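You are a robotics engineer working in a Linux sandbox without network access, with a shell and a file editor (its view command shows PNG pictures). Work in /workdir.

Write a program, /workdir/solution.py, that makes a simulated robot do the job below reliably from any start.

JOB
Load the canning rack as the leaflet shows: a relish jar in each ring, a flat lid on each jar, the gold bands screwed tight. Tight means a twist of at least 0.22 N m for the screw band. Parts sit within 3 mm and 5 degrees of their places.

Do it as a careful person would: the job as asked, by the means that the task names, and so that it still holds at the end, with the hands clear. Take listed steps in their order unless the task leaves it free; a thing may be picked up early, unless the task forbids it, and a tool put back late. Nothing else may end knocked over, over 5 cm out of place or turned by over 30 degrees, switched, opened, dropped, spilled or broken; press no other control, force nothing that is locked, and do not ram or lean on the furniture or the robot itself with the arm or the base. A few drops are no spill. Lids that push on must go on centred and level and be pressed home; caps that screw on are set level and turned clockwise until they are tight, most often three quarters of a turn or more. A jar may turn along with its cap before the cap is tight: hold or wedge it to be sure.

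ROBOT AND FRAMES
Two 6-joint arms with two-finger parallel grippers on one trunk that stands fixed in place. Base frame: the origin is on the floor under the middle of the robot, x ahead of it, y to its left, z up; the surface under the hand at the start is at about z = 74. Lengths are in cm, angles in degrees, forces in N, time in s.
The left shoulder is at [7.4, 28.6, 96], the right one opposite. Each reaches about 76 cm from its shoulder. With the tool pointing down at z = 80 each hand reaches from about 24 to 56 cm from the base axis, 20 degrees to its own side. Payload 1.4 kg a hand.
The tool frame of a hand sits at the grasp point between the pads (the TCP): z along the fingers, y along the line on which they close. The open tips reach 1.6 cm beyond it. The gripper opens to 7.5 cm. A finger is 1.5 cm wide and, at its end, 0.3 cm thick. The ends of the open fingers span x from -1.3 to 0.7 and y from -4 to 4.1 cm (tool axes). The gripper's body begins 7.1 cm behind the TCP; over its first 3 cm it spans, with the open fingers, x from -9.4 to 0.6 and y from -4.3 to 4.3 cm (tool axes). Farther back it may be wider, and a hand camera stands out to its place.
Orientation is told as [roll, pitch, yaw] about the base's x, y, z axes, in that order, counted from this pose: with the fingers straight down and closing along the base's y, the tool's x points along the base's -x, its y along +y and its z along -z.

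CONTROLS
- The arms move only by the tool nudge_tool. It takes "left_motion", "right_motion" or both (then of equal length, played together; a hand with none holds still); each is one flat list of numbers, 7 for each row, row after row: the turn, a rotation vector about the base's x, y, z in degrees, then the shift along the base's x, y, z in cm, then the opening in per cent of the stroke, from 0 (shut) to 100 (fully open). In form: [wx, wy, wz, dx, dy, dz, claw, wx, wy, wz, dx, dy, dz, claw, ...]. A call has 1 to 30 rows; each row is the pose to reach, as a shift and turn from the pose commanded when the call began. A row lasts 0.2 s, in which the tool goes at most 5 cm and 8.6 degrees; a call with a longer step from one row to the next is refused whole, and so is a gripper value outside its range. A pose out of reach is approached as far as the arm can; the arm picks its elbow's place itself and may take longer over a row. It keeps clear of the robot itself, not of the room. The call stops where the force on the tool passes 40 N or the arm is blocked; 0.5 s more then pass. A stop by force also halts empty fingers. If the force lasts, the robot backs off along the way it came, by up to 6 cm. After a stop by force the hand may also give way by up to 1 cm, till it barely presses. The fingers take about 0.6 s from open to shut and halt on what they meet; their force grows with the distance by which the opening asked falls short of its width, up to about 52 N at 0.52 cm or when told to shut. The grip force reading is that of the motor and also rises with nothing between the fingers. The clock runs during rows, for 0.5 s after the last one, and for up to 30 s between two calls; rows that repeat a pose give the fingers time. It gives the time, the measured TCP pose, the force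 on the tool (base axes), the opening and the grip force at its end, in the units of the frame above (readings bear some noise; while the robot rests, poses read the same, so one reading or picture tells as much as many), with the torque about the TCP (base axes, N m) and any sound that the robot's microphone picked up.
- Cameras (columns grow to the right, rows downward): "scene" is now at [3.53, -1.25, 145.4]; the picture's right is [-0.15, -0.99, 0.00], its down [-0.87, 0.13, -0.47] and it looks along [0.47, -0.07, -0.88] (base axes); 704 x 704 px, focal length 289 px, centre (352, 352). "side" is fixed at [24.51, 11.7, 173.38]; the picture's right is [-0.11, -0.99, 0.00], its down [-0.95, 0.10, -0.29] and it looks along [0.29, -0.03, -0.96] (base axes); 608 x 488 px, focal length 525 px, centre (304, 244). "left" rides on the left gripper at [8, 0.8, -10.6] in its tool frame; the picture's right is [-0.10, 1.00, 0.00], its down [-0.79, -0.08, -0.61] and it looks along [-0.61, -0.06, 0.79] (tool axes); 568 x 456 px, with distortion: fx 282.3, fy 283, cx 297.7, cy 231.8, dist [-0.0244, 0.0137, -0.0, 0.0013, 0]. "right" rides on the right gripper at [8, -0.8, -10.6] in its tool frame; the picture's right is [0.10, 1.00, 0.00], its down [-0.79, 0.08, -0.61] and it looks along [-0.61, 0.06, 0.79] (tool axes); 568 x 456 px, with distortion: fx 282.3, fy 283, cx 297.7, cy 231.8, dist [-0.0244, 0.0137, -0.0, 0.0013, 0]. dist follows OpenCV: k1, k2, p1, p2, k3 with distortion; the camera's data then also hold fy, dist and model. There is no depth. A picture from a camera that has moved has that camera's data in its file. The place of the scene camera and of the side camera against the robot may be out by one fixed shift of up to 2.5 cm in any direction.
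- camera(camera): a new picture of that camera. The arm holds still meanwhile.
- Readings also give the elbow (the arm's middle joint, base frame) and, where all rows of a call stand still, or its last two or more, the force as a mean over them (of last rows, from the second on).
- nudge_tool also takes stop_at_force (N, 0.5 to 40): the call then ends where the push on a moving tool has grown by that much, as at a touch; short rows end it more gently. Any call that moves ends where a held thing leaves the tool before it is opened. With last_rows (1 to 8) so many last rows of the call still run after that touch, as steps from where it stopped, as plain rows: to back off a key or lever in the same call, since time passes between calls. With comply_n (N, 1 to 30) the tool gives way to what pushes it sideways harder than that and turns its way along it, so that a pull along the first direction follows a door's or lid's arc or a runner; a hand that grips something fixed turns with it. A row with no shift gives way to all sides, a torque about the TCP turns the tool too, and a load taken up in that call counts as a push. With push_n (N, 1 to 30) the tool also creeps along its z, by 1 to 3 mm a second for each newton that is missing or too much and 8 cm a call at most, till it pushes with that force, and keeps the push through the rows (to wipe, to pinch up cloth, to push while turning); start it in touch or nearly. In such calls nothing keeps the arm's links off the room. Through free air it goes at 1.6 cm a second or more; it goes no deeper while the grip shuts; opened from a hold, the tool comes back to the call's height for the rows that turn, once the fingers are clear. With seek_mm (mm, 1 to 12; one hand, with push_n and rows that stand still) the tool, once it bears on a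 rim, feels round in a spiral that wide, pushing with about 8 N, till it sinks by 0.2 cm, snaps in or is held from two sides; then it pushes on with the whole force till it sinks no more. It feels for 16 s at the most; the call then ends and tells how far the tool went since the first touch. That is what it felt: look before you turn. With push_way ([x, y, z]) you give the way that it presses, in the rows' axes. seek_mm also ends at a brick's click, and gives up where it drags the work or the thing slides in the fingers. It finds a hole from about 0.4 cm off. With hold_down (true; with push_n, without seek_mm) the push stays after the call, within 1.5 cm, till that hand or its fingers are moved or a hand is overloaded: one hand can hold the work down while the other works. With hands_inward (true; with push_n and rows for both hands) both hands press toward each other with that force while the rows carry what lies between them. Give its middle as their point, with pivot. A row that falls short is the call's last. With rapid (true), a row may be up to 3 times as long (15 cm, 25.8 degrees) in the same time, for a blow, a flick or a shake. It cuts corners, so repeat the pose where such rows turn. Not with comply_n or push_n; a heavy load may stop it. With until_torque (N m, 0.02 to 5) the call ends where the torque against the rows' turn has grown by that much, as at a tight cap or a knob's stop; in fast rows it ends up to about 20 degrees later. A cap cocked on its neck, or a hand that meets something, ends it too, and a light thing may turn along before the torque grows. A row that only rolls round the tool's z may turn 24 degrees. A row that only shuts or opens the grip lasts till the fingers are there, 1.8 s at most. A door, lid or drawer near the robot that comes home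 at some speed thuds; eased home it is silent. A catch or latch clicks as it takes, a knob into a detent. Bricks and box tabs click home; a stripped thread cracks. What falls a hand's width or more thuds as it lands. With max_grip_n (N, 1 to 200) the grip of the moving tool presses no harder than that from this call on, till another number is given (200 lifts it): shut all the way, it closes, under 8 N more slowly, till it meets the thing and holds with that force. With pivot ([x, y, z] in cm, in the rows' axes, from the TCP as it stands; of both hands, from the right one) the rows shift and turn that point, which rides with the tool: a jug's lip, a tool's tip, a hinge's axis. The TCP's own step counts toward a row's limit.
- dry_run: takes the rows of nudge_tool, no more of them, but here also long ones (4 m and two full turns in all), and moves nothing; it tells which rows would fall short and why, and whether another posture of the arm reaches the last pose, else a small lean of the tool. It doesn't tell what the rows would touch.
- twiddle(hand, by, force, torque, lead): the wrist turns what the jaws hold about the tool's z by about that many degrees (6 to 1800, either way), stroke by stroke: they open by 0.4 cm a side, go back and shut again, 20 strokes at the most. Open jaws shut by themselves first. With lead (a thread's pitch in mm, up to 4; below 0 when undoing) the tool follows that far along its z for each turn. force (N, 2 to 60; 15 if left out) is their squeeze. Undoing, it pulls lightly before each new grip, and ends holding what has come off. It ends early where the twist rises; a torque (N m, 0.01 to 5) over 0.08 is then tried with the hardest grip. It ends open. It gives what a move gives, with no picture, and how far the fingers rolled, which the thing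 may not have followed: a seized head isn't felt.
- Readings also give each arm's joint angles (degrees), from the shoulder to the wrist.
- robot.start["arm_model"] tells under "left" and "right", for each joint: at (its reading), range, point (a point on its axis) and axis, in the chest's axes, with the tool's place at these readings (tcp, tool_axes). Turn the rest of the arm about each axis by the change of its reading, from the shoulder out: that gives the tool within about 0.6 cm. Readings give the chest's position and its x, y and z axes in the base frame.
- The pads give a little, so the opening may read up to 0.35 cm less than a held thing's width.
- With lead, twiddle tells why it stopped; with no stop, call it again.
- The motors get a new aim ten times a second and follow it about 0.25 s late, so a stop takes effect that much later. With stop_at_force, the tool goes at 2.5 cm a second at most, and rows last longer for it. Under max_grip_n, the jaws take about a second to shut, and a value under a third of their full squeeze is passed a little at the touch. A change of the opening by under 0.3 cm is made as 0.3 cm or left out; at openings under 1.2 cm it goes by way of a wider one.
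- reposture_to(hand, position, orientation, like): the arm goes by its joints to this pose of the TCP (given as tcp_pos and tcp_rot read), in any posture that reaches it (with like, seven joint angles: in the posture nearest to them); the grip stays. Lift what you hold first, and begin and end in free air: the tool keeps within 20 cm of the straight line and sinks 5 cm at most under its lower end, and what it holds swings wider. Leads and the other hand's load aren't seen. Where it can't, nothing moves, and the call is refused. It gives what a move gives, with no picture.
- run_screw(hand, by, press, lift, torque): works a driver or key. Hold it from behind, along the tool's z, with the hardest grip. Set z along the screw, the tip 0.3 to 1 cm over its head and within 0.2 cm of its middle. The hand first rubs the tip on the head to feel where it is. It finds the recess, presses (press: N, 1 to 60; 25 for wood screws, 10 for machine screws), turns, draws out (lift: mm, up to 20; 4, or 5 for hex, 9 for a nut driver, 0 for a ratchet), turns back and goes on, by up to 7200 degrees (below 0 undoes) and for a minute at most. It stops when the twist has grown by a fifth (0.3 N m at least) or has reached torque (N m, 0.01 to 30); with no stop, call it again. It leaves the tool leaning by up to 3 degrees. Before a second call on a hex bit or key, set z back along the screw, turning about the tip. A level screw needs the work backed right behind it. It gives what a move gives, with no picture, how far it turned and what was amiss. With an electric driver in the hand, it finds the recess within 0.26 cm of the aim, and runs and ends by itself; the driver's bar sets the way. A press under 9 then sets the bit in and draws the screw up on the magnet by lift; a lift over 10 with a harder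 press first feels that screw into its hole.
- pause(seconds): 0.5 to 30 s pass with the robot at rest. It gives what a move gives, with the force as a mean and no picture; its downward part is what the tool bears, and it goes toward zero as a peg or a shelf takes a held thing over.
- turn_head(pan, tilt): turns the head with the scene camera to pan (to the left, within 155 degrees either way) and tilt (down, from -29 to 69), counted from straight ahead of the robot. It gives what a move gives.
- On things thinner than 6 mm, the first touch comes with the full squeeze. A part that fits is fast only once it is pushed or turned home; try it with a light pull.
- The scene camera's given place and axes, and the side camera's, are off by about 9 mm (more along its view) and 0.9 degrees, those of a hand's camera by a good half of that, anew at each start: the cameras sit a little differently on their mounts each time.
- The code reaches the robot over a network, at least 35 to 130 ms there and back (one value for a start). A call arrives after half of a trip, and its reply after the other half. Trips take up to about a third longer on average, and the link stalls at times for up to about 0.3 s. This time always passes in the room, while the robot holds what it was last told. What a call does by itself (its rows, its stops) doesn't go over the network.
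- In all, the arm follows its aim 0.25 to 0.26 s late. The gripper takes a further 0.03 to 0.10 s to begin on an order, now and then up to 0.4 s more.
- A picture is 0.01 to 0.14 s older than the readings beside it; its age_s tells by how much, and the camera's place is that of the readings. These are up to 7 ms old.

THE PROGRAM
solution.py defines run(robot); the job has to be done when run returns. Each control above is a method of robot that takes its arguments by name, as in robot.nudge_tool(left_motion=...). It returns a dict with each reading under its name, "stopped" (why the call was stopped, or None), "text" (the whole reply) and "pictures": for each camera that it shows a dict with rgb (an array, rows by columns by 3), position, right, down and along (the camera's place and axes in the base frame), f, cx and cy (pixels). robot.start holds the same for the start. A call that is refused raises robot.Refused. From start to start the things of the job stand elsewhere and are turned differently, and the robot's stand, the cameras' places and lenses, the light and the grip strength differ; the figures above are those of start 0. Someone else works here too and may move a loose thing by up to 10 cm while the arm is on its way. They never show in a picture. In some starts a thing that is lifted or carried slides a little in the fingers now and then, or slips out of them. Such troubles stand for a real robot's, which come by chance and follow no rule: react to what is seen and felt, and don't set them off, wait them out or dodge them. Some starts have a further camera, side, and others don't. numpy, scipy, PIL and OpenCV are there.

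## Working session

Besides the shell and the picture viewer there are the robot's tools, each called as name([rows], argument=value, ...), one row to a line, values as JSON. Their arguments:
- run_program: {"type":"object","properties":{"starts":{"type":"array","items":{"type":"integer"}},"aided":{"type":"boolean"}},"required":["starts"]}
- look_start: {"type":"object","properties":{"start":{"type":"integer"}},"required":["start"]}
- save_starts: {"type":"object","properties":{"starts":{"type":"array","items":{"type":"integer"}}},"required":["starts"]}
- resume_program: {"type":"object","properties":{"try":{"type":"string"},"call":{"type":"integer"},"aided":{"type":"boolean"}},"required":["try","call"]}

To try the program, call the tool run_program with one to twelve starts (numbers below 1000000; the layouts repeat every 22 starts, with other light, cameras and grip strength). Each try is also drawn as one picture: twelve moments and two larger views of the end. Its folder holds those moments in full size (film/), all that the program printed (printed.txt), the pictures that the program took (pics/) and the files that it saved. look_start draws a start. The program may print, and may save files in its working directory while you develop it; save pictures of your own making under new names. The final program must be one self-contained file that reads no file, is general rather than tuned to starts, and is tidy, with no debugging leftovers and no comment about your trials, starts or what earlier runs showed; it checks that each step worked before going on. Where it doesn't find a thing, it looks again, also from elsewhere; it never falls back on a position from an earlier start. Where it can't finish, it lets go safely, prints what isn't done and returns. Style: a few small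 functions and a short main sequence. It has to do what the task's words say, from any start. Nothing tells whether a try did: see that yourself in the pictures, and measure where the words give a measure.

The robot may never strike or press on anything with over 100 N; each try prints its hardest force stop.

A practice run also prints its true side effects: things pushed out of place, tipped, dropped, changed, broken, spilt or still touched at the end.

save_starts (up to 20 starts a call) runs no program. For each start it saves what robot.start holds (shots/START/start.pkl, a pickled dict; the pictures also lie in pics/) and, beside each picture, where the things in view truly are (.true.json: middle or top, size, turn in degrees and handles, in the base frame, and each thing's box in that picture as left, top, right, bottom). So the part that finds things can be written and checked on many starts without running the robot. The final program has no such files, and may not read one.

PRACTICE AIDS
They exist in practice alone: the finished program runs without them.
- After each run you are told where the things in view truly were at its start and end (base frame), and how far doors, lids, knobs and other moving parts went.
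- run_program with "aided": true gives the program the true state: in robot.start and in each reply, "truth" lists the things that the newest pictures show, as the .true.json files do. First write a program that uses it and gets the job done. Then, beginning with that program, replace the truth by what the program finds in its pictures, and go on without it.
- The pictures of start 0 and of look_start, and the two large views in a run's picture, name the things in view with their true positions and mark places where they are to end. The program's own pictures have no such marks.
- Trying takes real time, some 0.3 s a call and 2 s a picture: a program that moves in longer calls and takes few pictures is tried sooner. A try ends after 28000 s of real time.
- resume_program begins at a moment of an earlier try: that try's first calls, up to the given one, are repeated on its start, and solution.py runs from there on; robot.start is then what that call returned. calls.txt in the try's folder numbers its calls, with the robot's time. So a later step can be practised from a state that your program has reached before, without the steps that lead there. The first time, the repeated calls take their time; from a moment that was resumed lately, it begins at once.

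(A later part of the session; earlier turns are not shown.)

```bash
cd /workdir; cat dev/exp1.py; cat src/g_skills.py
```

```text
def rel(kind,ring,h):
    b=STATE['bench'];j=true_of('jar',b.ring(ring));t=true_of(kind,b.ring(ring)+UP*SEAT[kind])
    if not j or not t: return '?'
    return f"{spin(-h)@(t['foot']-j['foot']*[1,1,0]-UP*(PLATE+SEAT[kind]))}t{t['tilt']}".replace('  ',' ')
def fetch(head,arms,bench,kind,ring):
    if not bench.loose[kind]: survey(head,arms,bench,kind)
    picks=[ways_to_hold(arms,bench,f,GRIPS[kind]) for f in bench.loose[kind]];seats=ways_to_seat(arms,bench,kind,ring)
    pairs=[easiest_pair(p,seats) for p in picks];i=np.argmin([p[0] for p in pairs]);plan=pairs[i][1];arm=plan.arm
    park(arms[arms[0] is arm],bench);foot=find_again(bench,kind,bench.loose[kind][i],plan)
    plan,seat=plan_for(arm,bench,kind,foot,ring);pick_up(bench,kind,foot,plan);return arm,seat
def work(head,arms,bench):
    survey(head,arms,bench,'jar');rng=np.random.default_rng(int(bench.centre[0]*100))
    reach=[min(span(bench.ring(r),a.shoulder) for a in arms) for r in range(4)];ring=int(np.argmin(np.abs(np.array(reach)-rng.uniform(46,57))));STATE['ring']=ring
    arm,seat=fetch(head,arms,bench,'jar',ring);seat_jar(arm,bench,ring,seat);bench.held[ring]=1
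    arm,plan=fetch(head,arms,bench,'lid',ring);h=plan.heading;foot=bring_over(arm,bench,ring,plan)
    for n in range(9):
        way=(n+2*(n<8)*int(bench.centre[0]*10))%3 if n<8 else 1
        foot=line_up(arm,foot,1.2);o=f'XL way{way} p{plan.pitch} lined {rel("lid",ring,h)}'
        arm.move(foot+UP*(.75,.1,.1)[way]-arm.goal[1]@arm.load[1],speed=2,rest=2);o+=f' low {rel("lid",ring,h)} lag{lag(arm):.2f}'
        if way==1: arm.jaws(74);o+=f' ajar {rel("lid",ring,h)}'
        arm.jaws(94);o+=f' open {rel("lid",ring,h)}'
        let_go(arm,94);log(o,'away',rel('lid',ring,h))
        t=true_of('lid',foot)
        if span(t['foot'],foot)>2 or t['foot'][2]<80:
            arm,plan=fetch(head,arms,bench,'lid',ring);h=plan.heading;foot=bring_over(arm,bench,ring,plan);continue
        if n==8: break
        view=arm.look();lid=refit(view,'lid',foot,1.3,.1);p=plan._replace(grip=LID._replace(height=.3))
        approach(p,lid);arm.jaws(0,16);arm.load='lid',(lid-arm.goal[0])@arm.goal[1],p;o=f'XR w{arm.width}';arm.rise(3,speed=4);log(o,arm.width,rel('lid',ring,h))
        if arm.width<4: break
    bench.held[ring]=2;arm.load=None;arm.jaws(94)
    arm,plan=fetch(head,arms,bench,'band',ring);h=plan.heading;foot=bring_over(arm,bench,ring,plan)
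    for n in range(14):
        way=(0,1,0,2)[n%4];foot=line_up(arm,foot,2.1);axes=arm.goal[1];held=arm.load[1];o=f'XB way{way} p{plan.pitch} lid {rel("lid",ring,h)} lined {rel("band",ring,h)}'
        if way==0: arm.move(foot+UP*.3-axes@held,speed=2,rest=2)
        else:
            f=foot+(way==2)*spin(rng.uniform(0,360))@[.3,0,0];side=spin(h)@[0,arm.side,0]
            def pose(d,gap,tilt):
                a=rot(tilt*np.cross(UP,side))@axes;return f+d*side+UP*gap-a@held,a
            arm.follow([pose(.5,2.6,15)],speed=3,rest=2);arm.settle(.1)
            arm.follow([pose(.5,1.4,15)],speed=2,rest=2);o+=f' in {rel("band",ring,h)}'
            arm.follow([pose(-.3,1.4,15)],speed=2,rest=2);o+=f' hook {rel("band",ring,h)}'
            arm.follow([pose(-.3,.65,0),pose(0,.3,0)],speed=2,rest=2)
        log(o,'end',rel('band',ring,h),f'lag{lag(arm):.2f}','jar t',true_of('jar',foot)['tilt'],'miss',spin(-h)@(arm.pose[0]-arm.goal[0]))
        arm.rise(3,speed=2);arm.move(foot+UP*5+rng.normal(0,1,3)-axes@held,axes)
    arm.rise(5)
MAX_TROUBLE=0


# ---------------------------------------------------------------- looking about

FIELD = grid(np.array([45.0, 10, 0]), 70, 0.45)


class Head:
    """The scene camera; its place is put right once the rack's is known."""

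    def __init__(self, robot):
        self.robot, self.error = robot, np.zeros(3)

    def look(self):
        view = View(self.robot.camera(camera="scene")["pictures"]["scene"])
        view.point = view.point + self.error
        return view

    def find_rack(self):
        for pan, tilt in ((0, 60), (25, 55), (-25, 55), (0, 45)):
            self.robot.turn_head(pan=pan, tilt=tilt)
            view = self.look()
            for centre in spot(view, "rack", FIELD[::3] + UP * PLATE, 1):
                return view, centre
        raise Trouble("the rack is not to be seen")


def park(arm, bench, aside=False):
    point, axes = (PARK - [0, 19, 0], aim(-90 * arm.side, 10)) if aside else (PARK, aim(0, 10))
    if span(arm.goal[0], point * [1, arm.side, 1]) > 3:
        travel(arm, bench, point * [1, arm.side, 1], axes)


def look_down(arm, bench, point, heading, pitch=20, height=19):
    """A picture of a point from a hand above it; from the side, if the point lies close to the robot's ledge."""
    heading = np.copysign(85, arm.bearing(point)) if point[0] < 29 and abs(heading) < 70 else heading
    axes = aim(heading, pitch)
    camera = point + spin(heading) @ [-height * np.tan(np.radians(pitch + 14)), 0, height]
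    travel(arm, bench, bench.nearest_free(arm, camera - axes @ arm.mount, axes), axes, rest=3)
    return arm.look()


def learn_arms(arms, bench):
    """Lets each hand view the rack from several sides and fits the arms to that; returns the rack's pose."""
    views = []
    for arm in arms:
        own, arm.sightings = [], []
        for swing, pitch, height in ((55, 15, 21), (0, 5, 25), (0, 35, 17), (-55, 15, 21), (-65, 45, 15)):
            own.append(look_down(arm, bench, bench.centre, arm.bearing(bench.centre) + swing * arm.side, pitch, height))
            seen = bench.sight(own[-1])
            if seen:
                arm.sightings.append((*own[-1].read, *seen))
                views.append((own[-1], seen))
        park(arm, bench)
        arm.find_mount(own)
    if min(len(arm.sightings) for arm in arms) < 3:
        raise Trouble("the hands do not see the rack")
    centre, yaw, misfits = calibrate(arms, bench.centre)
    if misfits.max() > 8:
        raise Trouble("the rack has moved")
    for view, seen in views:
        view.point, view.axes = centre + spin(yaw) @ seen[0], spin(yaw) @ seen[1]
    return centre, max((yaw, yaw + 90), key=lambda turn: sum(handle_marks(view, centre, turn) for view, _ in views))


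def note_parts(view, bench, cells):
    """Brings the list of loose parts up to date from a picture; returns those that it shows."""
    free = map_coordinates(bench.table, (cells - CELLS[0, 0]).T[:2], order=0) > -8
    for peg in bench.pegs:
        free |= span(cells, peg) < 13.5
    cells = cells[free & (span(cells, bench.centre) > 11)] * [1, 1, 0]
    blank(view, bench.centre, 11, 0)
    for ring in np.flatnonzero(bench.held):
        blank(view, bench.ring(ring), 3.5, 8.5)
    found = {}
    for kind, levels in (("band", [TABLE]), ("jar", [TABLE]), ("lid", [PEG, TABLE])):
        found[kind] = spot(view, kind, np.vstack([cells + UP * level for level in levels]), bench.wanted(kind))
        unseen = [foot for foot in bench.loose[kind] if all(span(foot, other) > 4.5 for other in found[kind])]
        bench.loose[kind] = (found[kind] + sorted(unseen, key=view.shows))[:bench.wanted(kind)]
    bench.map_room()
    return found


def survey(head, arms, bench, kind):
    """Looks for the loose parts from the head, then with a hand out of its view, then from the hands."""
    for aside in (None, *arms):
        for arm in arms:
            park(arm, bench, arm is aside)
        note_parts(head.look(), bench, FIELD[np.all([span(FIELD, ghost) > 3 for ghost in bench.ghosts + [FIELD[0]]], axis=0)])
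        if len(bench.loose[kind]) == bench.wanted(kind):
            break
    points = sorted(CELLS[::15, ::15][bench.table[::15, ::15] > 2], key=lambda point: span(point, bench.centre))
    for point in bench.pegs[:kind == "lid"] + points[:12]:
        if not bench.loose[kind]:
            arm, other = sorted(arms, key=lambda arm: span(point, arm.shoulder))
            park(other, bench)
            note_parts(look_down(arm, bench, point, arm.bearing(point), 15, 24), bench, grid(point, 20, 0.3))
    if not bench.loose[kind]:
        bench.ghosts = []
        raise Trouble(f"no loose {kind} is to be seen")


def refit(view, kind, guess, radius, doubt=0.25):
    foot, score = fit(view, kind, guess, radius, doubt)
    if score < SHARP[kind]:
        raise Trouble(f"the {kind} is not where it should be")
    return foot


# ---------------------------------------------------------------- picking up and putting down

def stand_off(plan, foot):
    axes = aim(plan.heading, plan.pitch)
    return hand_at(foot, plan.grip, axes) - axes[:, 2] * STAND_OFF, axes


def approach(plan, foot):
    """From standing off, moves the open jaws round a part."""
    axes = aim(plan.heading, plan.pitch)
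    plan.arm.follow([stand_off(plan, foot), (hand_at(foot, plan.grip, axes), axes)], speed=4, rest=2)
    plan.arm.settle()


def grasp(plan, foot):
    approach(plan, foot)
    shut(plan.arm, plan.grip)


def shut(arm, grip):
    arm.jaws(0, grip.force)
    if abs(arm.width - grip.width) > 0.4:
        raise Trouble(f"the {arm.name} hand has no proper hold (width {arm.width} cm)")


def let_go(arm, claw):
    arm.jaws(claw)
    arm.load = None
    arm.move(arm.goal[0] - arm.goal[1][:, 2] * STAND_OFF, speed=6, rest=3)


def find_again(bench, kind, foot, plan):
    """Looks at a loose part from close by; returns where it stands now, or None if it has gone."""
    arm = plan.arm
    arm.jaws(plan.grip.claw)
    found = note_parts(look_down(arm, bench, foot, plan.heading), bench, grid(foot, 16, 0.3))[kind]
    bench.loose[kind] = [other for other in bench.loose[kind] if other is not foot]
    for other in found:
        if span(other, foot) < 4.5:
            return other
    bench.ghosts.append(foot)


def pick_up(bench, kind, foot, plan):
    arm = plan.arm
    travel(arm, bench, *stand_off(plan, foot), rest=2)
    arm.settle(0.15)
    bench.loose[kind] = [other for other in bench.loose[kind] if other is not foot]
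    view = arm.look()
    foot = foot if hidden(view.point, foot) else refit(view, kind, foot, 1.5)
    grasp(plan, foot)
    point, axes = arm.goal
    arm.load = kind, (foot - point) @ axes, plan
    if kind == "lid" and foot[2] > PEG - 0.6:
        bench.pegs.append(foot)
    point = point + UP * 1.5 - axes[:, 2] * [1, 1, 0] * (kind == "jar")
    arm.follow([(point, axes), (np.maximum(point, [LEDGE[0] + 6, -np.inf, 0]), axes)], speed=5)


def set_down(arm, bench):
    """Stands what the hand holds on a free part of the table."""
    kind, held, plan = arm.load
    foot, heading = free_spot(bench, kind, plan)
    axes = aim(heading, plan.pitch)
    travel(arm, bench, foot + UP * 1.5 - axes @ held, axes)
    arm.settle(0.2)
    arm.rise(-1.6, speed=3, rest=2)
    let_go(arm, plan.grip.claw)
    bench.loose[kind].append(foot)


def find_load(arm, view):
    """Notes where the load sits in the hand, for it may have slid down between the fingers."""
    kind, held, plan = arm.load
    point, axes = view.tool
    guesses = point + axes @ held - np.outer(np.arange(0, SIZE[kind][1] / 3, 0.4), UP)
    guess, _ = max((fit(view, kind, guess, 0.5) for guess in guesses), key=lambda found: found[1])
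    arm.load = kind, (refit(view, kind, guess, 0.3) - point) @ axes, plan


def bring_over(arm, bench, ring, plan):
    """Holds the load over its ring and looks at both; returns where the load's foot is to go."""
    (kind, held, _), axes = arm.load, aim(plan.heading, plan.pitch)
    travel(arm, bench, bench.ring(ring) + UP * (SEAT[kind] + hover(kind, plan.pitch)) - axes @ held, axes, rest=2)
    arm.settle(0.15)
    view, before = arm.look(), bench.ring(ring)
    find_load(arm, view)
    if not bench.sight(view) and kind == "jar" or span(bench.ring(ring), before) > 2.5:
        raise Trouble("the rack is not where it should be")
    foot = bench.ring(ring)
    if kind != "jar":
        under = KINDS[KINDS.index(kind) - 1]
        foot[:2] = refit(view, under, foot + UP * SEAT[under], 1.5, 0.1)[:2]
    return foot + UP * SEAT[kind]


def lower(arm, foot, gap):
    """Lowers the load till it is exactly over foot, with a gap left."""
    point, axes = foot - arm.goal[1] @ arm.load[1], arm.goal[1]
    corner = max(gap, min(arm.goal[0][2] - point[2], 4))
    arm.follow([(point + UP * corner, axes), (point + UP * gap, axes)], speed=5, rest=2)
    arm.settle(0.04)


def line_up(arm, foot, gap):
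    """Brings a lid or band close over its jar and lines the two up by sight; returns where its foot is to go."""
    seat = UP * SEAT[arm.load[0]]
    for _ in range(4):
        lower(arm, foot, gap)
        view = arm.look()
        find_load(arm, view)
        foot = refit(view, "body", foot - seat, 0.8) + seat
        if span(foot, view.tool[0] + view.tool[1] @ arm.load[1]) < 0.12:
            break
    return foot


def lag(arm):
    return arm.pose[0][2] - arm.goal[0][2]


def seat_jar(arm, bench, ring, plan):
    for _ in range(3):
        lower(arm, bring_over(arm, bench, ring, plan), 3.7)
        arm.rise(-3.8, speed=3, rest=2)
        if lag(arm) < 0.8:
            return let_go(arm, BODY.claw)
    raise Trouble("the jar does not go into its ring")


def swing(arm, foot, grip, pitch, start, end, **options):
    """Turns the hand about the upright axis through foot."""
    headings = np.linspace(start, end, int(abs(end - start) / 6) + 2)
    arm.follow([(hand_at(foot, grip, axes), axes) for axes in aim(headings, pitch)], **options)


def seat_lid(arm, bench, ring, plan):
    """Lays the lid on its jar and, while it lies off centre, nudges it home between the fingers."""
    foot = line_up(arm, bring_over(arm, bench, ring, plan), 1.2)
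    arm.move(foot + UP * 0.75 - arm.goal[1] @ arm.load[1], speed=2, rest=2)
    let_go(arm, RIM.claw)
    headings = np.array(stroke(arm, bench, foot, plan.pitch) or [plan.heading])
    for _ in range(4):
        view = arm.look()
        foot = refit(view, "body", foot - UP * SEAT["lid"], 0.8) + UP * SEAT["lid"]
        offset = refit(view, "lid", foot, 1.3, 0.1) - foot
        if np.linalg.norm(offset[:2]) < 0.3:
            return
        plan = plan._replace(grip=RIM, heading=headings[np.argmax(abs(aim(headings, 0)[..., 1] @ offset))])
        travel(arm, bench, *stand_off(plan, foot))
        approach(plan, foot)
        arm.jaws(RIM.width / 0.075)
        let_go(arm, RIM.claw)


def start_band(arm, foot):
    """Lowers the band over the lid and the jar's neck; returns where its foot is to go."""
    for shift in (0, 0.15, -0.15):
        foot = line_up(arm, foot, 2.1)
        axes = arm.goal[1]
        arm.move(foot + spin(heading_of(axes)) @ [-shift, 0, 0.5] - axes @ arm.load[1], speed=2, rest=2, press=4)
        if lag(arm) < 0.4:
            return foot
    raise Trouble("the band does not go over the neck of its jar")


def seat_band(arm, bench, ring, plan):
    """Sets the band on its jar and runs it down the thread, stroke by stroke."""
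    start, end = plan.heading, stroke(arm, bench, bench.ring(ring) + UP * SEAT["band"], plan.pitch)[-1]
    foot = start_band(arm, bring_over(arm, bench, ring, plan))
    grip, arm.load = BAND._replace(pad=arm.load[1], height=0), None
    for turned in np.arange(0, 600, start - end):
        level = foot + UP * max(0.5 - turned / 900, 0)
        if turned:
            arm.jaws(BAND.claw)
            grip = BAND
            swing(arm, level, grip, plan.pitch, end, start, speed=15)
            arm.settle(0.1)
            shut(arm, grip)
        arm.move(hand_at(level, grip, arm.goal[1]), speed=2, press=5)
        swing(arm, level, grip, plan.pitch, start, end, speed=15, press=5)
        arm.move(arm.goal[0])
    let_go(arm, BAND.claw)
    refit(arm.look(), "band", foot, 0.8)


def load_next(head, arms, bench):
    """Takes the next part to its place on the rack, or nearer if it is out of easy reach."""
    kind = KINDS[min(bench.held)]
    if not bench.loose[kind]:
        survey(head, arms, bench, kind)
    reaches = [min(span(bench.ring(ring), arm.shoulder) for arm in arms) for ring in range(4)]
    if bench.held == [1, 1, 1, 1] and max(reaches) > 58 and span(bench.centre, bench.home[0]) < 3:
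        return slide_rack(arms, bench, *place_to_tighten(arms, bench, np.argmax(reaches)))
    index, plan, ring = next_move(arms, bench, kind)
    arm = plan.arm
    park(arms[arms[0] is arm], bench)
    foot = find_again(bench, kind, bench.loose[kind][index], plan)
    if foot is None:
        return
    plan, seat = plan_for(arm, bench, kind, foot, ring)
    pick_up(bench, kind, foot, plan)
    if seat is None:
        return set_down(arm, bench)
    bench.focus = ring
    {"jar": seat_jar, "lid": seat_lid, "band": seat_band}[kind](arm, bench, ring, seat)
    bench.held[ring], bench.focus = bench.held[ring] + 1, None


# ---------------------------------------------------------------- tightening

def take_hold(bench, ring, plan, height):
    """Looks at a ring's band from above, then grips its jar or the band."""
    arm = plan.arm
    arm.jaws(plan.grip.claw)
    top = bench.ring(ring) + UP * SEAT["band"]
    foot = refit(look_down(arm, bench, top, plan.heading, 30, 13), "band", top, 2) - UP * (SEAT["band"] - height)
    travel(arm, bench, *stand_off(plan, foot), rest=2)
    arm.settle(0.15)
    grasp(plan, foot)
    return foot


def tighten(bench, ring, hold, turn):
    """One hand holds the jar, gently enough to let it slip before the thread strips; the other turns the band."""
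    take_hold(bench, ring, hold, 0)
    start, end = turn.heading + TWEAK, turn.heading - TWEAK
    foot, firm = take_hold(bench, ring, turn._replace(heading=start), SEAT["band"]), 0
    for _ in range(45):
        before = turn.arm.twist
        swing(turn.arm, foot, TURN, turn.pitch, start, end, speed=2, rest=3)
        firm += turn.arm.twist - before > 0.35
        if firm == 2:
            break
        turn.arm.jaws(TURN.claw)
        swing(turn.arm, foot, TURN, turn.pitch, end, start, speed=4)
        shut(turn.arm, TURN)
    for plan in (turn, hold):
        let_go(plan.arm, plan.grip.claw)
    for plan in (turn, hold):
        park(plan.arm, bench)
    if firm < 2:
        raise Trouble("the band does not get tight")


def view_rack(arm, bench):
    """A picture of the rack from above, from which its pose is taken."""
    for swing in (0, 45, -45, 90):
        view = look_down(arm, bench, bench.centre, arm.bearing(bench.centre) + swing * arm.side, 12, 26)
        if bench.sight(view):
            return view
    raise Trouble("the rack is not where it should be")


def slide_rack(arms, bench, centre, yaw):
    """Slides the rack over the table by a handle, in as many holds as that takes."""
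    for _ in range(6):
        if span(centre, bench.centre) < 1.5 and abs(wrap(yaw - bench.yaw)) < 6:
            return
        plan, end, route = way_to_slide(arms, route_to(bench, centre, yaw))
        arm, facing = plan.arm, plan.heading - bench.yaw
        park(arms[arms[0] is arm], bench)
        arm.jaws(HANDLE.claw)
        view_rack(arm, bench)
        plan = plan._replace(heading=bench.yaw + facing)
        travel(arm, bench, *stand_off(plan, bench.handle(end)))
        arm.settle(0.2)
        grasp(plan, bench.handle(end))
        turns = [aim(stop.yaw + facing, plan.pitch) for stop in route]
        try:
            arm.follow([(hand_at(stop.handle(end), HANDLE, axes), axes) for stop, axes in zip(route, turns)][1:], speed=3, rest=2)
            arm.settle(0.6)
        finally:
            point, axes = arm.pose
            bench.yaw += wrap(heading_of(axes) - facing - bench.yaw)
            bench.centre = bench.centre + (point + axes @ HANDLE.pad - bench.handle(end)) * [1, 1, 0]
        arm.relax()
        let_go(arm, HANDLE.claw)
        view_rack(arm, bench)
        park(arm, bench)


def tighten_next(arms, bench):
    """Tightens the band that the hands get at best; if they get at none, slides the rack to where they do."""
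    ways = {ring: way_to_tighten(arms, bench, ring) for ring in range(4) if bench.held[ring] == 3}
    ring = min(ways, key=lambda ring: ways[ring][0].cost)
    if ways[ring][0].cost > 10:
        farthest = max(ways, key=lambda ring: sum(span(bench.ring(ring), arm.shoulder) for arm in arms))
        return slide_rack(arms, bench, *place_to_tighten(arms, bench, farthest))
    park(ways[ring][1].arm, bench)
    tighten(bench, ring, *ways[ring])
    bench.held[ring] = 4


# ---------------------------------------------------------------- the job

def prepare(head, arms):
    """Clears the view, finds the rack and learns the errors of the arms and the head."""
    for arm in arms:
        arm.move(PARK * [1, arm.side, 1], aim(0, 10), speed=18)
    centre, yaw = learn_arms(arms, Bench(*head.find_rack()))
    view, seen = head.find_rack()
    if span(centre, seen) > 7:
        raise Trouble("the rack has moved")
    head.error = centre - seen
    view.point += head.error
    return Bench(view, centre, yaw)


def centre_jar(arms, bench, ring, foot):
    """Grips a closed jar by its band and shifts it, by sight, to the middle of its ring."""
    plan = cheapest(ways_to_hold(arms, bench, foot, [BAND]).values())
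    arm = plan.arm
    park(arms[arms[0] is arm], bench)
    take_hold(bench, ring, plan, SEAT["band"])
    for _ in range(4):
        view = arm.look()
        if not bench.sight(view):
            break
        offset = (refit(view, "body", bench.ring(ring), 0.6, 0.05) - bench.ring(ring)) * [1, 1, 0]
        if np.linalg.norm(offset) < 0.08:
            break
        arm.goal = view.tool[0] - offset, arm.goal[1]
        arm.settle(0.04)
    let_go(arm, BAND.claw)


def nearest_arm(arms, bench):
    """The arm that is nearer to the rack, with the other one parked."""
    arm, other = sorted(arms, key=lambda arm: span(bench.centre, arm.shoulder))
    park(other, bench)
    return arm


def centre_jars(arms, bench):
    """Sees to it that each jar stands in the middle of its ring."""
    for _ in range(3):
        view = view_rack(nearest_arm(arms, bench), bench)
        places = [bench.ring(ring) + UP * SEAT["band"] for ring in range(4)]
        astray = [ring for ring in range(4) if span(refit(view, "band", places[ring], 0.6, 0.03), places[ring]) > 0.19]
        if not astray:
            return
        for ring in astray:
            centre_jar(arms, bench, ring, places[ring])


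def read_ring(arm, bench, ring):
    """How many of jar, lid and band a ring holds, seen from above."""
    foot = bench.ring(ring)
    view = look_down(arm, bench, foot + UP * SEAT["lid"], arm.bearing(foot), 15, 16)
    shown = [likeness(view, kind, grid(foot + UP * SEAT[kind], 0.8, 0.2)).max() > SHOWN[kind] for kind in KINDS]
    return max((stage + 1 for stage in range(3) if shown[stage]), default=0)


def recover(head, arms, bench):
    """After trouble: puts down what is held, takes the hands away and sees how things stand."""
    for arm in sorted(arms, key=lambda arm: -arm.pose[0][2]):
        arm.relax()
        if arm.load and arm.width > 4:
            arm.hop()
            set_down(arm, bench)
        elif span(arm.goal[0], PARK * [1, arm.side, 1]) > 3:
            arm.jaws(min(arm.width / 0.075 + 25, 94))
            arm.load = None
            arm.hop()
        park(arm, bench)
    arm = nearest_arm(arms, bench)
    view_rack(arm, bench)
    if bench.focus is not None:
        bench.held[bench.focus], bench.focus = read_ring(arm, bench, bench.focus), None
    if min(bench.held) < 3:
        survey(head, arms, bench, KINDS[min(bench.held)])


def work(head, arms, bench):
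    """Does what is left of the job."""
    for _ in range(30):
        if min(bench.held) < 3:
            load_next(head, arms, bench)
        elif min(bench.held) < 4:
            tighten_next(arms, bench)
    if min(bench.held) < 4:
        raise Trouble("the work makes no headway")
    home, bench.home = bench.home, None
    if home and (span(home[0], bench.centre) > 3 or abs(wrap(home[1] - bench.yaw)) > 15):
        slide_rack(arms, bench, *home)
    centre_jars(arms, bench)
    for arm in arms:
        park(arm, bench)


def run(robot):
    head, arms, bench = Head(robot), [Arm(robot, name) for name in SIDE], None
    for _ in range(12):
        try:
            if bench:
                recover(head, arms, bench)
            bench = bench or prepare(head, arms)
            return work(head, arms, bench)
        except (Trouble, robot.Refused) as trouble:
            print(trouble)
```

```bash
cd /workdir; cat src/a_core.py src/b_vision.py src/c_rack.py
```

```text
import collections
import copy
import functools
import itertools

import cv2
import numpy as np
from scipy.ndimage import distance_transform_edt, map_coordinates
from scipy.optimize import least_squares
from scipy.spatial import cKDTree
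from scipy.spatial.transform import Rotation, Slerp

TABLE = 74.0
PLATE, PEG = TABLE + 0.8, TABLE + 2.2
DOT_PITCH = 1.4
JAR_WEIGHT = 2.5
RING = np.array([4.78, 4.78, 0])
KINDS = ("jar", "lid", "band")
SIZE = {"rack": (11, 0), "jar": (2.95, 7.8), "lid": (2.55, 0.3), "band": (2.9, 1.4)}
CELLS = np.moveaxis(np.mgrid[0:110, -75:90, TABLE:TABLE + 1][..., 0], 0, -1)
LEDGE = np.array([16.7, 85.4])
PARK = np.array([25.0, 34, 101])
STIFFNESS = np.array([80, 80, 80, 10, 10, 10])
LIMITS = np.array([165, 78, 76, 110])
UP = np.array([0.0, 0.0, 1.0])
DOWN = np.diag([-1.0, 1.0, -1.0])
SIDE = {"left": 1, "right": -1}
MOUNT = {"left": ([8.0, 0.79, -10.68], [-28.46, -31.38, 91.76]),
         "right": ([8.0, -0.79, -10.68], [-30.58, -27.72, 81.09])}
APEX = np.array([0.55, 3.9, 1.55])
ERROR_SCALE = np.array([1.5, 2.5, 2.5, 2.5, 2.5, 2.5, 3, 3, 3, 0.8, 0.8, 0.6, 0.6, 0.6, 0.6, 0.6, 0.6])


def rot(vector):
    return Rotation.from_rotvec(vector, degrees=True).as_matrix()


def rotvec(matrix):
    return Rotation.from_matrix(matrix).as_rotvec(degrees=True)


def spin(angle):
    return rot(np.multiply.outer(angle, UP))


def aim(heading, pitch):
    """Tool axes with the jaws closing level and the fingers leaning by pitch toward heading."""
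    return spin(heading) @ rot([0, -pitch, 0]) @ DOWN


def heading_of(axes):
    return np.degrees(np.arctan2(-axes[0, 1], axes[1, 1]))


def wrap(angle, period=360):
    return (angle + period / 2) % period - period / 2


def span(a, b):
    """Level distance."""
    return np.linalg.norm((a - b)[..., :2], axis=-1)


def forward(side, joints, error=np.zeros(17)):
    """Tool poses for rows of joint angles; error holds joint offsets, sag, base lean and base shift."""
    a = np.atleast_2d(joints)
    lean = np.radians(np.cumsum(a[:, 1:4], axis=1) - [0, 13.76, 0])
    levers = np.cumsum((np.sin(lean) * [0.46, 0.44, 0.42])[:, ::-1], axis=1)[:, ::-1]
    a = a + error[:6] + np.pad((levers - [0.7, 0.5, 0.1]) * error[6:9], ((0, 0), (1, 2)))
    axes = rot([error[9], error[10], 0])
    point = np.array([6, 30 * side, 96]) + error[11:14]
    x, y, z = np.eye(3)
    links = ((z, 0, [2, 0, 0]), (y, 0, [0, 0, 26.4]), (y, 90, [24.5, 0, 6]), (y, 90, [0, 0, -7.4]),
             (x, 0, [0, 0, 0]), (z, 0, [-4.4, 0, -16.63]))
    for angle, (axis, zero, link) in zip(a.T, links):
        axes = axes @ rot(np.outer(angle - zero, axis))
        point = point + axes @ link
    return point, axes @ DOWN


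def inverse(side, point, axes):
    """Joint angles for tool poses, and how far (cm) the arm is from being fully stretched."""
    wrist = point + axes @ [-4.4, 0, -16.63] - [6, 30 * side, 96]
    swing = np.degrees(np.arctan2(wrist[..., 1], wrist[..., 0]))
    lean, tip, roll = Rotation.from_matrix(spin(-swing) @ axes @ DOWN).as_euler("YXZ").T
    x = np.hypot(wrist[..., 0], wrist[..., 1]) - 2 + 7.4 * np.sin(lean)
    z = wrist[..., 2] + 7.4 * np.cos(lean)
    bend = np.arccos(np.clip((x * x + z * z - 26.4 ** 2 - 25.224 ** 2) / (2 * 26.4 * 25.224), -1, 1))
    shoulder = np.degrees(np.arctan2(x, z) - np.arctan2(25.224 * np.sin(bend), 26.4 + 25.224 * np.cos(bend)))
    elbow = np.degrees(bend) + 13.76
    joints = [swing, shoulder, elbow, np.degrees(lean) + 180 - shoulder - elbow, np.degrees(tip), np.degrees(roll)]
    return np.stack(joints, axis=-1), 51.624 - np.hypot(x, z)


class View:
    """A picture and the pose of its camera."""

    def __init__(self, picture):
        self.rgb = picture["rgb"].astype(np.float32)
        self.point = np.array(picture["position"], float)
        self.axes = Rotation.from_matrix(np.array([picture[k] for k in ("right", "down", "along")]).T).as_matrix()
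        self.lens = np.array([[picture["f"], 0, picture["cx"]], [0, picture.get("fy", picture["f"]), picture["cy"]],
                              [0, 0, 1.0]])
        self.dist = np.array(picture.get("dist", np.zeros(5)), float)

    def logs(self):
        return np.log(cv2.GaussianBlur(self.rgb, (0, 0), 0.7) + 8).transpose(2, 0, 1)

    def marks(self):
        return colour_marks(self.logs)

    def edges(self):
        return edge_marks(self.logs)

    def project(self, points):
        local = (points - self.point) @ self.axes
        xy = local[..., :2] / np.maximum(local[..., 2:], np.linalg.norm(local, axis=-1, keepdims=True) / 8)
        r2 = np.minimum((xy ** 2).sum(-1, keepdims=True), 4)
        k1, k2, _, p2, _ = self.dist
        xy = xy * (1 + k1 * r2 + k2 * r2 ** 2 + 2 * p2 * xy[..., :1]) + r2 * [p2, 0]
        return xy * np.diag(self.lens)[:2] + self.lens[:2, 2]

    def shows(self, points):
        pixels = self.project(points)
        return ((pixels > 0) & (pixels < self.rgb.shape[1::-1])).all(-1)

    def rays(self, pixels):
        xy = cv2.undistortPoints(np.reshape(pixels, (-1, 1, 2)).astype(float), self.lens, self.dist)[:, 0]
        return np.c_[xy, np.ones(len(xy))] @ self.axes.T

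    def on_level(self, pixels, z):
        rays = self.rays(pixels)
        return self.point + rays * (z - self.point[2]) / np.minimum(rays[:, 2:], -1e-3)

    def sample(self, image, points):
        return lookup(image, self.project(points))


def lookup(image, pixels):
    """Image values at rows of pixels; NaN outside the picture."""
    uv = np.clip(pixels, -9, 9999).astype(np.float32).reshape(-1, pixels.shape[-2], 2)
    values = cv2.remap(image, uv[..., 0], uv[..., 1], cv2.INTER_LINEAR, borderValue=(np.nan,) * 4)
    return values.reshape(pixels.shape[:-1] + image.shape[2:])


def circle(count):
    angle = np.linspace(0, 2 * np.pi, count, endpoint=False)
    return np.c_[np.cos(angle), np.sin(angle), np.zeros(count)]


# ---------------------------------------------------------------- finding the parts

# Stretches of each outline: where, radius, height, and whether the kind's colour lies inside (1) or outside (-1).
OUTLINES = {
    "jar": [("far", 2.16, 6.6, 1), ("sides", 2.61, (1.5, 5), 1), ("near", 2.6, 0.75, 0.4), ("far", 2.48, 7.8, 0),
            ("near", 2.16, 6.62, 0), ("near", 2.25, 7.77, 0), ("sides", 2.95, (0.5, 5.5), 0), ("near", 2.92, 0.2, 0)],
    "body": [("sides", 2.6, (0.8, 5.5), 1), ("near", 2.57, 0.77, 0.4), ("sides", 2.94, (0.5, 3), 0),
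             ("sides", 2.95, (3, 5.6), 0), ("near", 2.2, 6.6, 0), ("near", 2.96, 5.64, 0), ("near", 2.92, 0.12, 0)],
    "lid": [("far", 2.56, 0.3, 1), ("near", 2.56, 0.2, 1), ("far", 2.09, 0.33, 0), ("far", 1.95, 0.14, 0)],
    "band": [("far", 2.83, 1.38, 1), ("near", 2.93, 0, 1), ("near", 2.1, 1.38, -1), ("far", 2.07, 1.38, 0),
             ("near", 2.88, 1.35, 0)],
    "rack": [("far", 10.95, 0, 1), ("near", 10.95, 0, 1)]}
COLOUR = {"jar": 0, "body": 0, "band": 1, "lid": 2, "rack": 2}
LEAST = {"jar": 0.38, "band": 0.33, "lid": 0.55, "rack": 0.42}
SHOWN = {"jar": 0.3, "band": 0.45, "lid": 0.46}
SHARP = {"jar": 0.25, "body": 0.25, "band": 0.35, "lid": 0.35}


def colour_marks(logs):
    """Per pixel, how much it looks like relish, like gold and like bare metal or paper."""
    red, green, blue = logs
    bright = np.percentile(red, 90)
    lit = (red > bright - 0.7) & (red < 5.54)
    tint = green - 0.61 * red - 0.39 * blue
    tint -= np.median(tint[lit])
    warmth = red - blue - min(np.percentile((red - blue)[lit], 3), 0.25)
    gold = np.clip(tint / 0.22, 0, 1) * np.clip((red - green - 0.12) / 0.12, 0, 1)
    relish = np.clip(abs(tint) / 0.15, 0, 1) * np.clip(1 - 2 * gold * (warmth > 1), 0, 1)
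    shine = cv2.morphologyEx(blue, cv2.MORPH_CLOSE, np.ones((5, 5))) - bright
    pale = np.clip((0.36 - warmth) / 0.2, 0, 1) * np.clip((shine + 0.9) / 0.35, 0, 1)
    return np.dstack([relish, gold, pale]).astype(np.float32)


def edge_marks(logs):
    """Per pixel, how much an edge stands out from its surroundings, with twice the angle of its normal."""
    tones = np.dstack([logs[1], 1.5 * (logs[0] - logs[2])])
    slopes = (cv2.Sobel(tones, -1, 1, 0) + 1j * cv2.Sobel(tones, -1, 0, 1)) / 8
    size = np.linalg.norm(slopes, axis=2) + 1e-6
    edges = (slopes ** 2).sum(2) / size / (0.4 * size + cv2.GaussianBlur(size, (0, 0), 2.5) + 0.012)
    return np.dstack([edges.real, edges.imag]).astype(np.float32)


def astride(view, stretch, centres, reach):
    """Pixels just inside and just outside one stretch of an outline, stood at each centre."""
    part, radius, height, _ = stretch
    step, toward = np.linspace(-1, 1, 20), view.point - centres
    tangent = np.arccos(np.minimum(radius / span(view.point, centres), 0.9))[:, None]
    angle = {"near": 1.4 * step, "far": np.pi + 1.55 * step, "sides": tangent * np.sign(step)}[part]
    angle = np.arctan2(toward[:, 1:2], toward[:, :1]) + angle
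    outward = np.stack([np.cos(angle), np.sin(angle), 0 * angle], axis=-1)
    points = centres[:, None] + outward * radius + UP * np.interp(abs(step), [0, 1], np.broadcast_to(height, 2))[:, None]
    normal = np.cross(UP if part == "sides" else np.cross(UP, outward), points - view.point)
    normal *= np.sign((normal * outward).sum(-1, keepdims=True)) / np.linalg.norm(normal, axis=-1, keepdims=True)
    return view.project(points - reach * normal), view.project(points + reach * normal)


def presence(view, kind, centres):
    """How fully the colour of a kind fills its outline and stops there."""
    colour, total = np.ascontiguousarray(view.marks[..., COLOUR[kind]]), 0
    for stretch in OUTLINES[kind]:
        if stretch[3]:
            inner, outer = astride(view, stretch, centres, np.sign(stretch[3]) * (0.9 if kind == "rack" else 0.45))
            fill = lookup(colour, inner) - (1.7 if COLOUR[kind] == 2 else 1) * lookup(colour, outer)
            total += abs(stretch[3]) * np.nan_to_num(fill).mean(1)
    return total / sum(abs(stretch[3]) for stretch in OUTLINES[kind])


def match(view, kind, centres, blur=0):
    """How well the edges of the picture run along the outline of a kind."""
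    edges, total = cv2.GaussianBlur(view.edges, (0, 0), blur) if blur else view.edges, 0
    for stretch in OUTLINES[kind]:
        inner, outer = astride(view, stretch, centres, 0.01)
        normal = (outer - inner) @ [1, 1j]
        total += np.nan_to_num((lookup(edges, inner / 2 + outer / 2) @ [1, -1j] * (normal / abs(normal)) ** 2).real).mean(1)
    return total / len(OUTLINES[kind])


def grid(centre, radius, step, axes=np.eye(3)):
    offsets = np.mgrid[-radius:radius + 1e-6:step, -radius:radius + 1e-6:step, 0:1].reshape(3, -1).T
    return centre + offsets[np.linalg.norm(offsets, axis=1) < radius + 1e-6] @ axes


def likeness(view, kind, centres):
    """A forgiving score for a kind standing at each centre."""
    return match(view, kind, centres, 1.3) + 0.5 * presence(view, kind, centres)


def polish(view, kind, best, guess, spread):
    """Climbs from best to where the outline matches most sharply, without straying far from guess."""
    ray = (best - view.point) / np.linalg.norm(best - view.point)
    across = np.cross(ray, UP) / np.linalg.norm(ray[:2])
    steps = np.mgrid[-2:3, -2:3, -2:3].reshape(3, -1).T @ [3 * ray, across, np.cross(ray, across)]
    for step, blur in ((0.08, 1), (0.05, 0.7), (0.03, 0), (0.02, 0)):
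        centres = best + steps * step
        scores = match(view, kind, centres, blur) - 0.01 * (((centres - guess) / spread) ** 2).sum(1)
        weights = np.exp((scores - scores.max()) / 0.005)
        best = weights @ centres / weights.sum()
    return best, scores.max()


def fit(view, kind, guess, radius, doubt=0.3):
    """The foot of a part within radius of guess, whose height is in doubt by so much, and how clearly it shows."""
    centres, found = grid(guess, radius, 0.15), []
    scores = likeness(view, kind, centres)
    for _ in range(4):
        best = centres[np.argmax(scores)]
        scores[span(centres, best) < 0.35] = -1
        found.append(polish(view, kind, best, guess, [radius, radius, doubt]))
    return max(found, key=lambda pair: pair[1])


def blank(view, foot, radius, height):
    """Takes the pixels of an upright cylinder out of the view's marks."""
    outline = view.project(foot + np.vstack([circle(16) * radius + UP * z for z in (0, height)]))
    for marks in (view.marks, view.edges):
        cv2.fillConvexPoly(marks, cv2.convexHull(outline.astype(np.int32)), (0, 0, 0))


def spot(view, kind, centres, count):
    """Up to count places where a kind shows, clearest first; each is blanked once it is found."""
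    found, centres, judge = [], centres[view.shows(centres)], likeness if kind == "lid" else presence
    while len(found) < count and len(centres):
        scores = np.concatenate([judge(view, kind, some) for some in np.array_split(centres, len(centres) // 4000 + 1)])
        if scores.max() < LEAST[kind]:
            break
        best = centres[np.argmax(scores)]
        found.append(best if kind == "rack" else fit(view, kind, best, 0.8, 0.03)[0])
        blank(view, best, SIZE[kind][0], min(SIZE[kind][1], 6))
        centres = centres[(scores > LEAST[kind] / 2) & (span(centres, best) > 4.5)]
    return found


def read_table(view, centre):
    """Cells of the table that show wood, paper, and paper that stands up; the rack at centre tells what white is."""
    red, _, blue = np.log(cv2.GaussianBlur(view.rgb, (0, 0), 1) + 8).transpose(2, 0, 1)
    warmth = view.sample(red - blue, CELLS) - np.percentile(view.sample(red - blue, grid(centre, 9, 0.5)), 30)
    away = span(CELLS, centre)
    brown = warmth > 0.78 * np.nanpercentile(warmth[abs(away - 15) < 2], 70)
    white = (warmth < 0.23) & (view.sample(red, CELLS) > np.percentile(red, 90) - 0.8)
    white &= (away > 13) & (CELLS[..., 0] > LEDGE[0] + 4)
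    wood, paper, standing = np.zeros((3, *away.shape), np.uint8)
    for mask in (brown, white):
        solid = cv2.morphologyEx(mask.astype(np.uint8), cv2.MORPH_OPEN, np.ones((3, 3)))
        for contour in cv2.findContours(solid, cv2.RETR_EXTERNAL, cv2.CHAIN_APPROX_NONE)[0]:
            if cv2.contourArea(contour) > 300:
                upright = mask is white and CELLS[contour[:, 0, 1], 0, 0].max() > 85
                cv2.fillPoly(standing if upright else paper if mask is white else wood, [contour], 1)
                if upright:
                    cv2.fillConvexPoly(standing, cv2.convexHull(contour), 1)
    return wood > 0, paper + standing > 0, standing > 0


# ---------------------------------------------------------------- the rack and the fingers as landmarks

def largest_blob(mask):
    _, labels, stats, _ = cv2.connectedComponentsWithStats(mask.astype(np.uint8))
    return np.nonzero(labels == 1 + np.argmax(stats[1:, 4]))


def finger_apexes(red):
    """Pixels of the two open fingertips, dark against a bright background."""
    red = cv2.GaussianBlur(red, (0, 0), 0.7)
    apexes = []
    for left, lean in ((170, 0.35), (320, -0.45)):
        area = red[150:300, left:left + 120]
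        level = 0.65 * np.percentile(area[-30:], 20) + 0.35 * np.median(area[:50])
        v, u = largest_blob(cv2.morphologyEx((area < level).astype(np.uint8), cv2.MORPH_OPEN, np.ones((3, 3))))
        top = np.argmin(v - lean * u)
        u, v = u[top] + left, v[top] + 150
        zoom = cv2.resize(red[v - 8:v + 9, u - 8:u + 9], None, fx=8, fy=8, interpolation=cv2.INTER_CUBIC)
        b, a = largest_blob(zoom < np.percentile(zoom, [8, 60]).mean())
        end = b - lean * a < (b - lean * a).min() + 16
        apexes.append([u - 8.5 + (a[end].mean() + 0.5) / 8, v - 8.5 + (b[end].mean() + 0.5) / 8])
    return np.array(apexes)


def dark_dots(view):
    grey = cv2.GaussianBlur(view.rgb.mean(2), (0, 0), 0.6)
    paper = cv2.morphologyEx(grey, cv2.MORPH_CLOSE, cv2.getStructuringElement(cv2.MORPH_ELLIPSE, (17, 17)))
    _, _, stats, centres = cv2.connectedComponentsWithStats((grey < 0.55 * paper).astype(np.uint8))
    width, height, area = stats[:, 2:].T
    round_ = (area > 0.45 * width * height) & (np.maximum(width, height) < 2.8 * np.minimum(width, height))
    return centres[(area >= 4) & (area < 260) & round_]


def index_dots(flat):
    """Whole lattice indices of the plate's dots, grown outward from a regular patch."""
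    gaps, near = cKDTree(flat).query(flat, 5)
    pitch = np.median(gaps[:, 1:3])
    steps = (flat[near[:, 1:]] - flat[:, None]) @ [1, 1j]
    regular = abs(abs(steps) / pitch - 1) < 0.15
    turn = np.angle((steps[regular] ** 4).sum()) / 4
    seeds = flat[regular.all(1)]
    if not len(seeds) or not 0.7 < pitch / DOT_PITCH < 1.4:
        return None
    seed = seeds[np.argmin(np.linalg.norm(seeds - seeds.mean(0), axis=1))]
    index = (flat - seed) @ spin(np.degrees(turn))[:2, :2] / pitch
    for radius, slack in ((2.3, 0.25), (3.5, 0.25), (5, 0.2), (7, 0.2), (10, 0.15), (20, 0.13), (20, 0.13)):
        whole = np.round(index)
        keep = (np.linalg.norm(index - whole, axis=1) < slack) & (np.linalg.norm(whole, axis=1) < radius)
        warp = cv2.findHomography(flat[keep], whole[keep])[0] if keep.sum() > 5 else None
        if warp is None:
            return None
        index = cv2.perspectiveTransform(flat[None], warp)[0]
    return whole, keep, seed, np.degrees(turn)


def fit_camera(view, points, pixels):
    point, axes = view.point, view.axes

    def misses(change):
        view.point, view.axes = point + change[:3], rot(change[3:]) @ axes
        return (view.project(points) - pixels).ravel()

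    return np.median(abs(misses(least_squares(misses, np.zeros(6), loss="soft_l1", f_scale=0.5).x)))


def sight_rack(view, centre, yaw):
    """The camera's pose in the frame of the rack, from the dots and the rim of its plate, or None."""
    pixels = dark_dots(view)
    flat = view.on_level(pixels, PLATE)[:, :2]
    near = np.linalg.norm(flat - centre[:2], axis=1) < 16
    lattice = index_dots(flat[near]) if near.sum() > 25 else None
    if lattice is None or lattice[1].sum() < 25:
        return None
    whole, keep, seed, turn = lattice
    frame = spin(yaw + wrap(turn - yaw, 90))
    dots = np.c_[whole[keep] * DOT_PITCH, np.zeros(keep.sum())] @ spin(turn).T @ frame
    local = copy.copy(view)
    local.point, local.axes = (view.point - [*seed, PLATE]) @ frame, frame.T @ view.axes
    fit_camera(local, dots, pixels[near][keep])
    red, blue = view.rgb[..., 0], view.rgb[..., 2]
    warmth = np.where(red > 60, (red - blue) / (red + blue + 20), np.nan)
    middles = (np.mgrid[-7:8, -7:8, 0:1].reshape(3, -1).T + np.round(dots.mean(0) / DOT_PITCH)) * DOT_PITCH
    inner, outer = (local.sample(warmth, middles[:, None] + circle(90) * radius) for radius in (10.5, 11.3))
    stray = (np.linalg.norm(dots - middles[:, None], axis=2) > 11).sum(1)
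    foreseen = span(middles, local.point + local.axes @ view.axes.T @ (centre - view.point)) < 0.7
    middle = middles[np.argmax(np.nansum(np.clip(outer - inner, -0.2, 0.2), axis=1) - 0.2 * stray + 1.5 * foreseen)]
    local.point = local.point - middle
    inside = np.linalg.norm(dots - middle, axis=1) < 10
    if inside.sum() < 20 or fit_camera(local, (dots - middle)[inside], pixels[near][keep][inside]) > 0.6:
        return None
    return local.point, local.axes


def handle_marks(view, centre, yaw):
    """How clearly a picture shows the bars of the handles toward yaw and opposite it, grey against the wood."""
    warmth = np.log(view.rgb[..., 0] + 8) - np.log(view.rgb[..., 2] + 8)
    bars = centre + np.array([[(x, y, 4.3) for y in np.linspace(-2, 2, 12)] for x in (11.25, -11.25)]) @ spin(yaw).T
    across = np.cross(spin(yaw)[:, 1], bars - view.point)
    across /= np.linalg.norm(across, axis=-1, keepdims=True)
    bar, *sides = (view.sample(warmth, bars + across * shift) for shift in (0, 0.45, -0.45))
    return np.nansum(np.clip(np.minimum(*sides) - bar, 0, 1))
```

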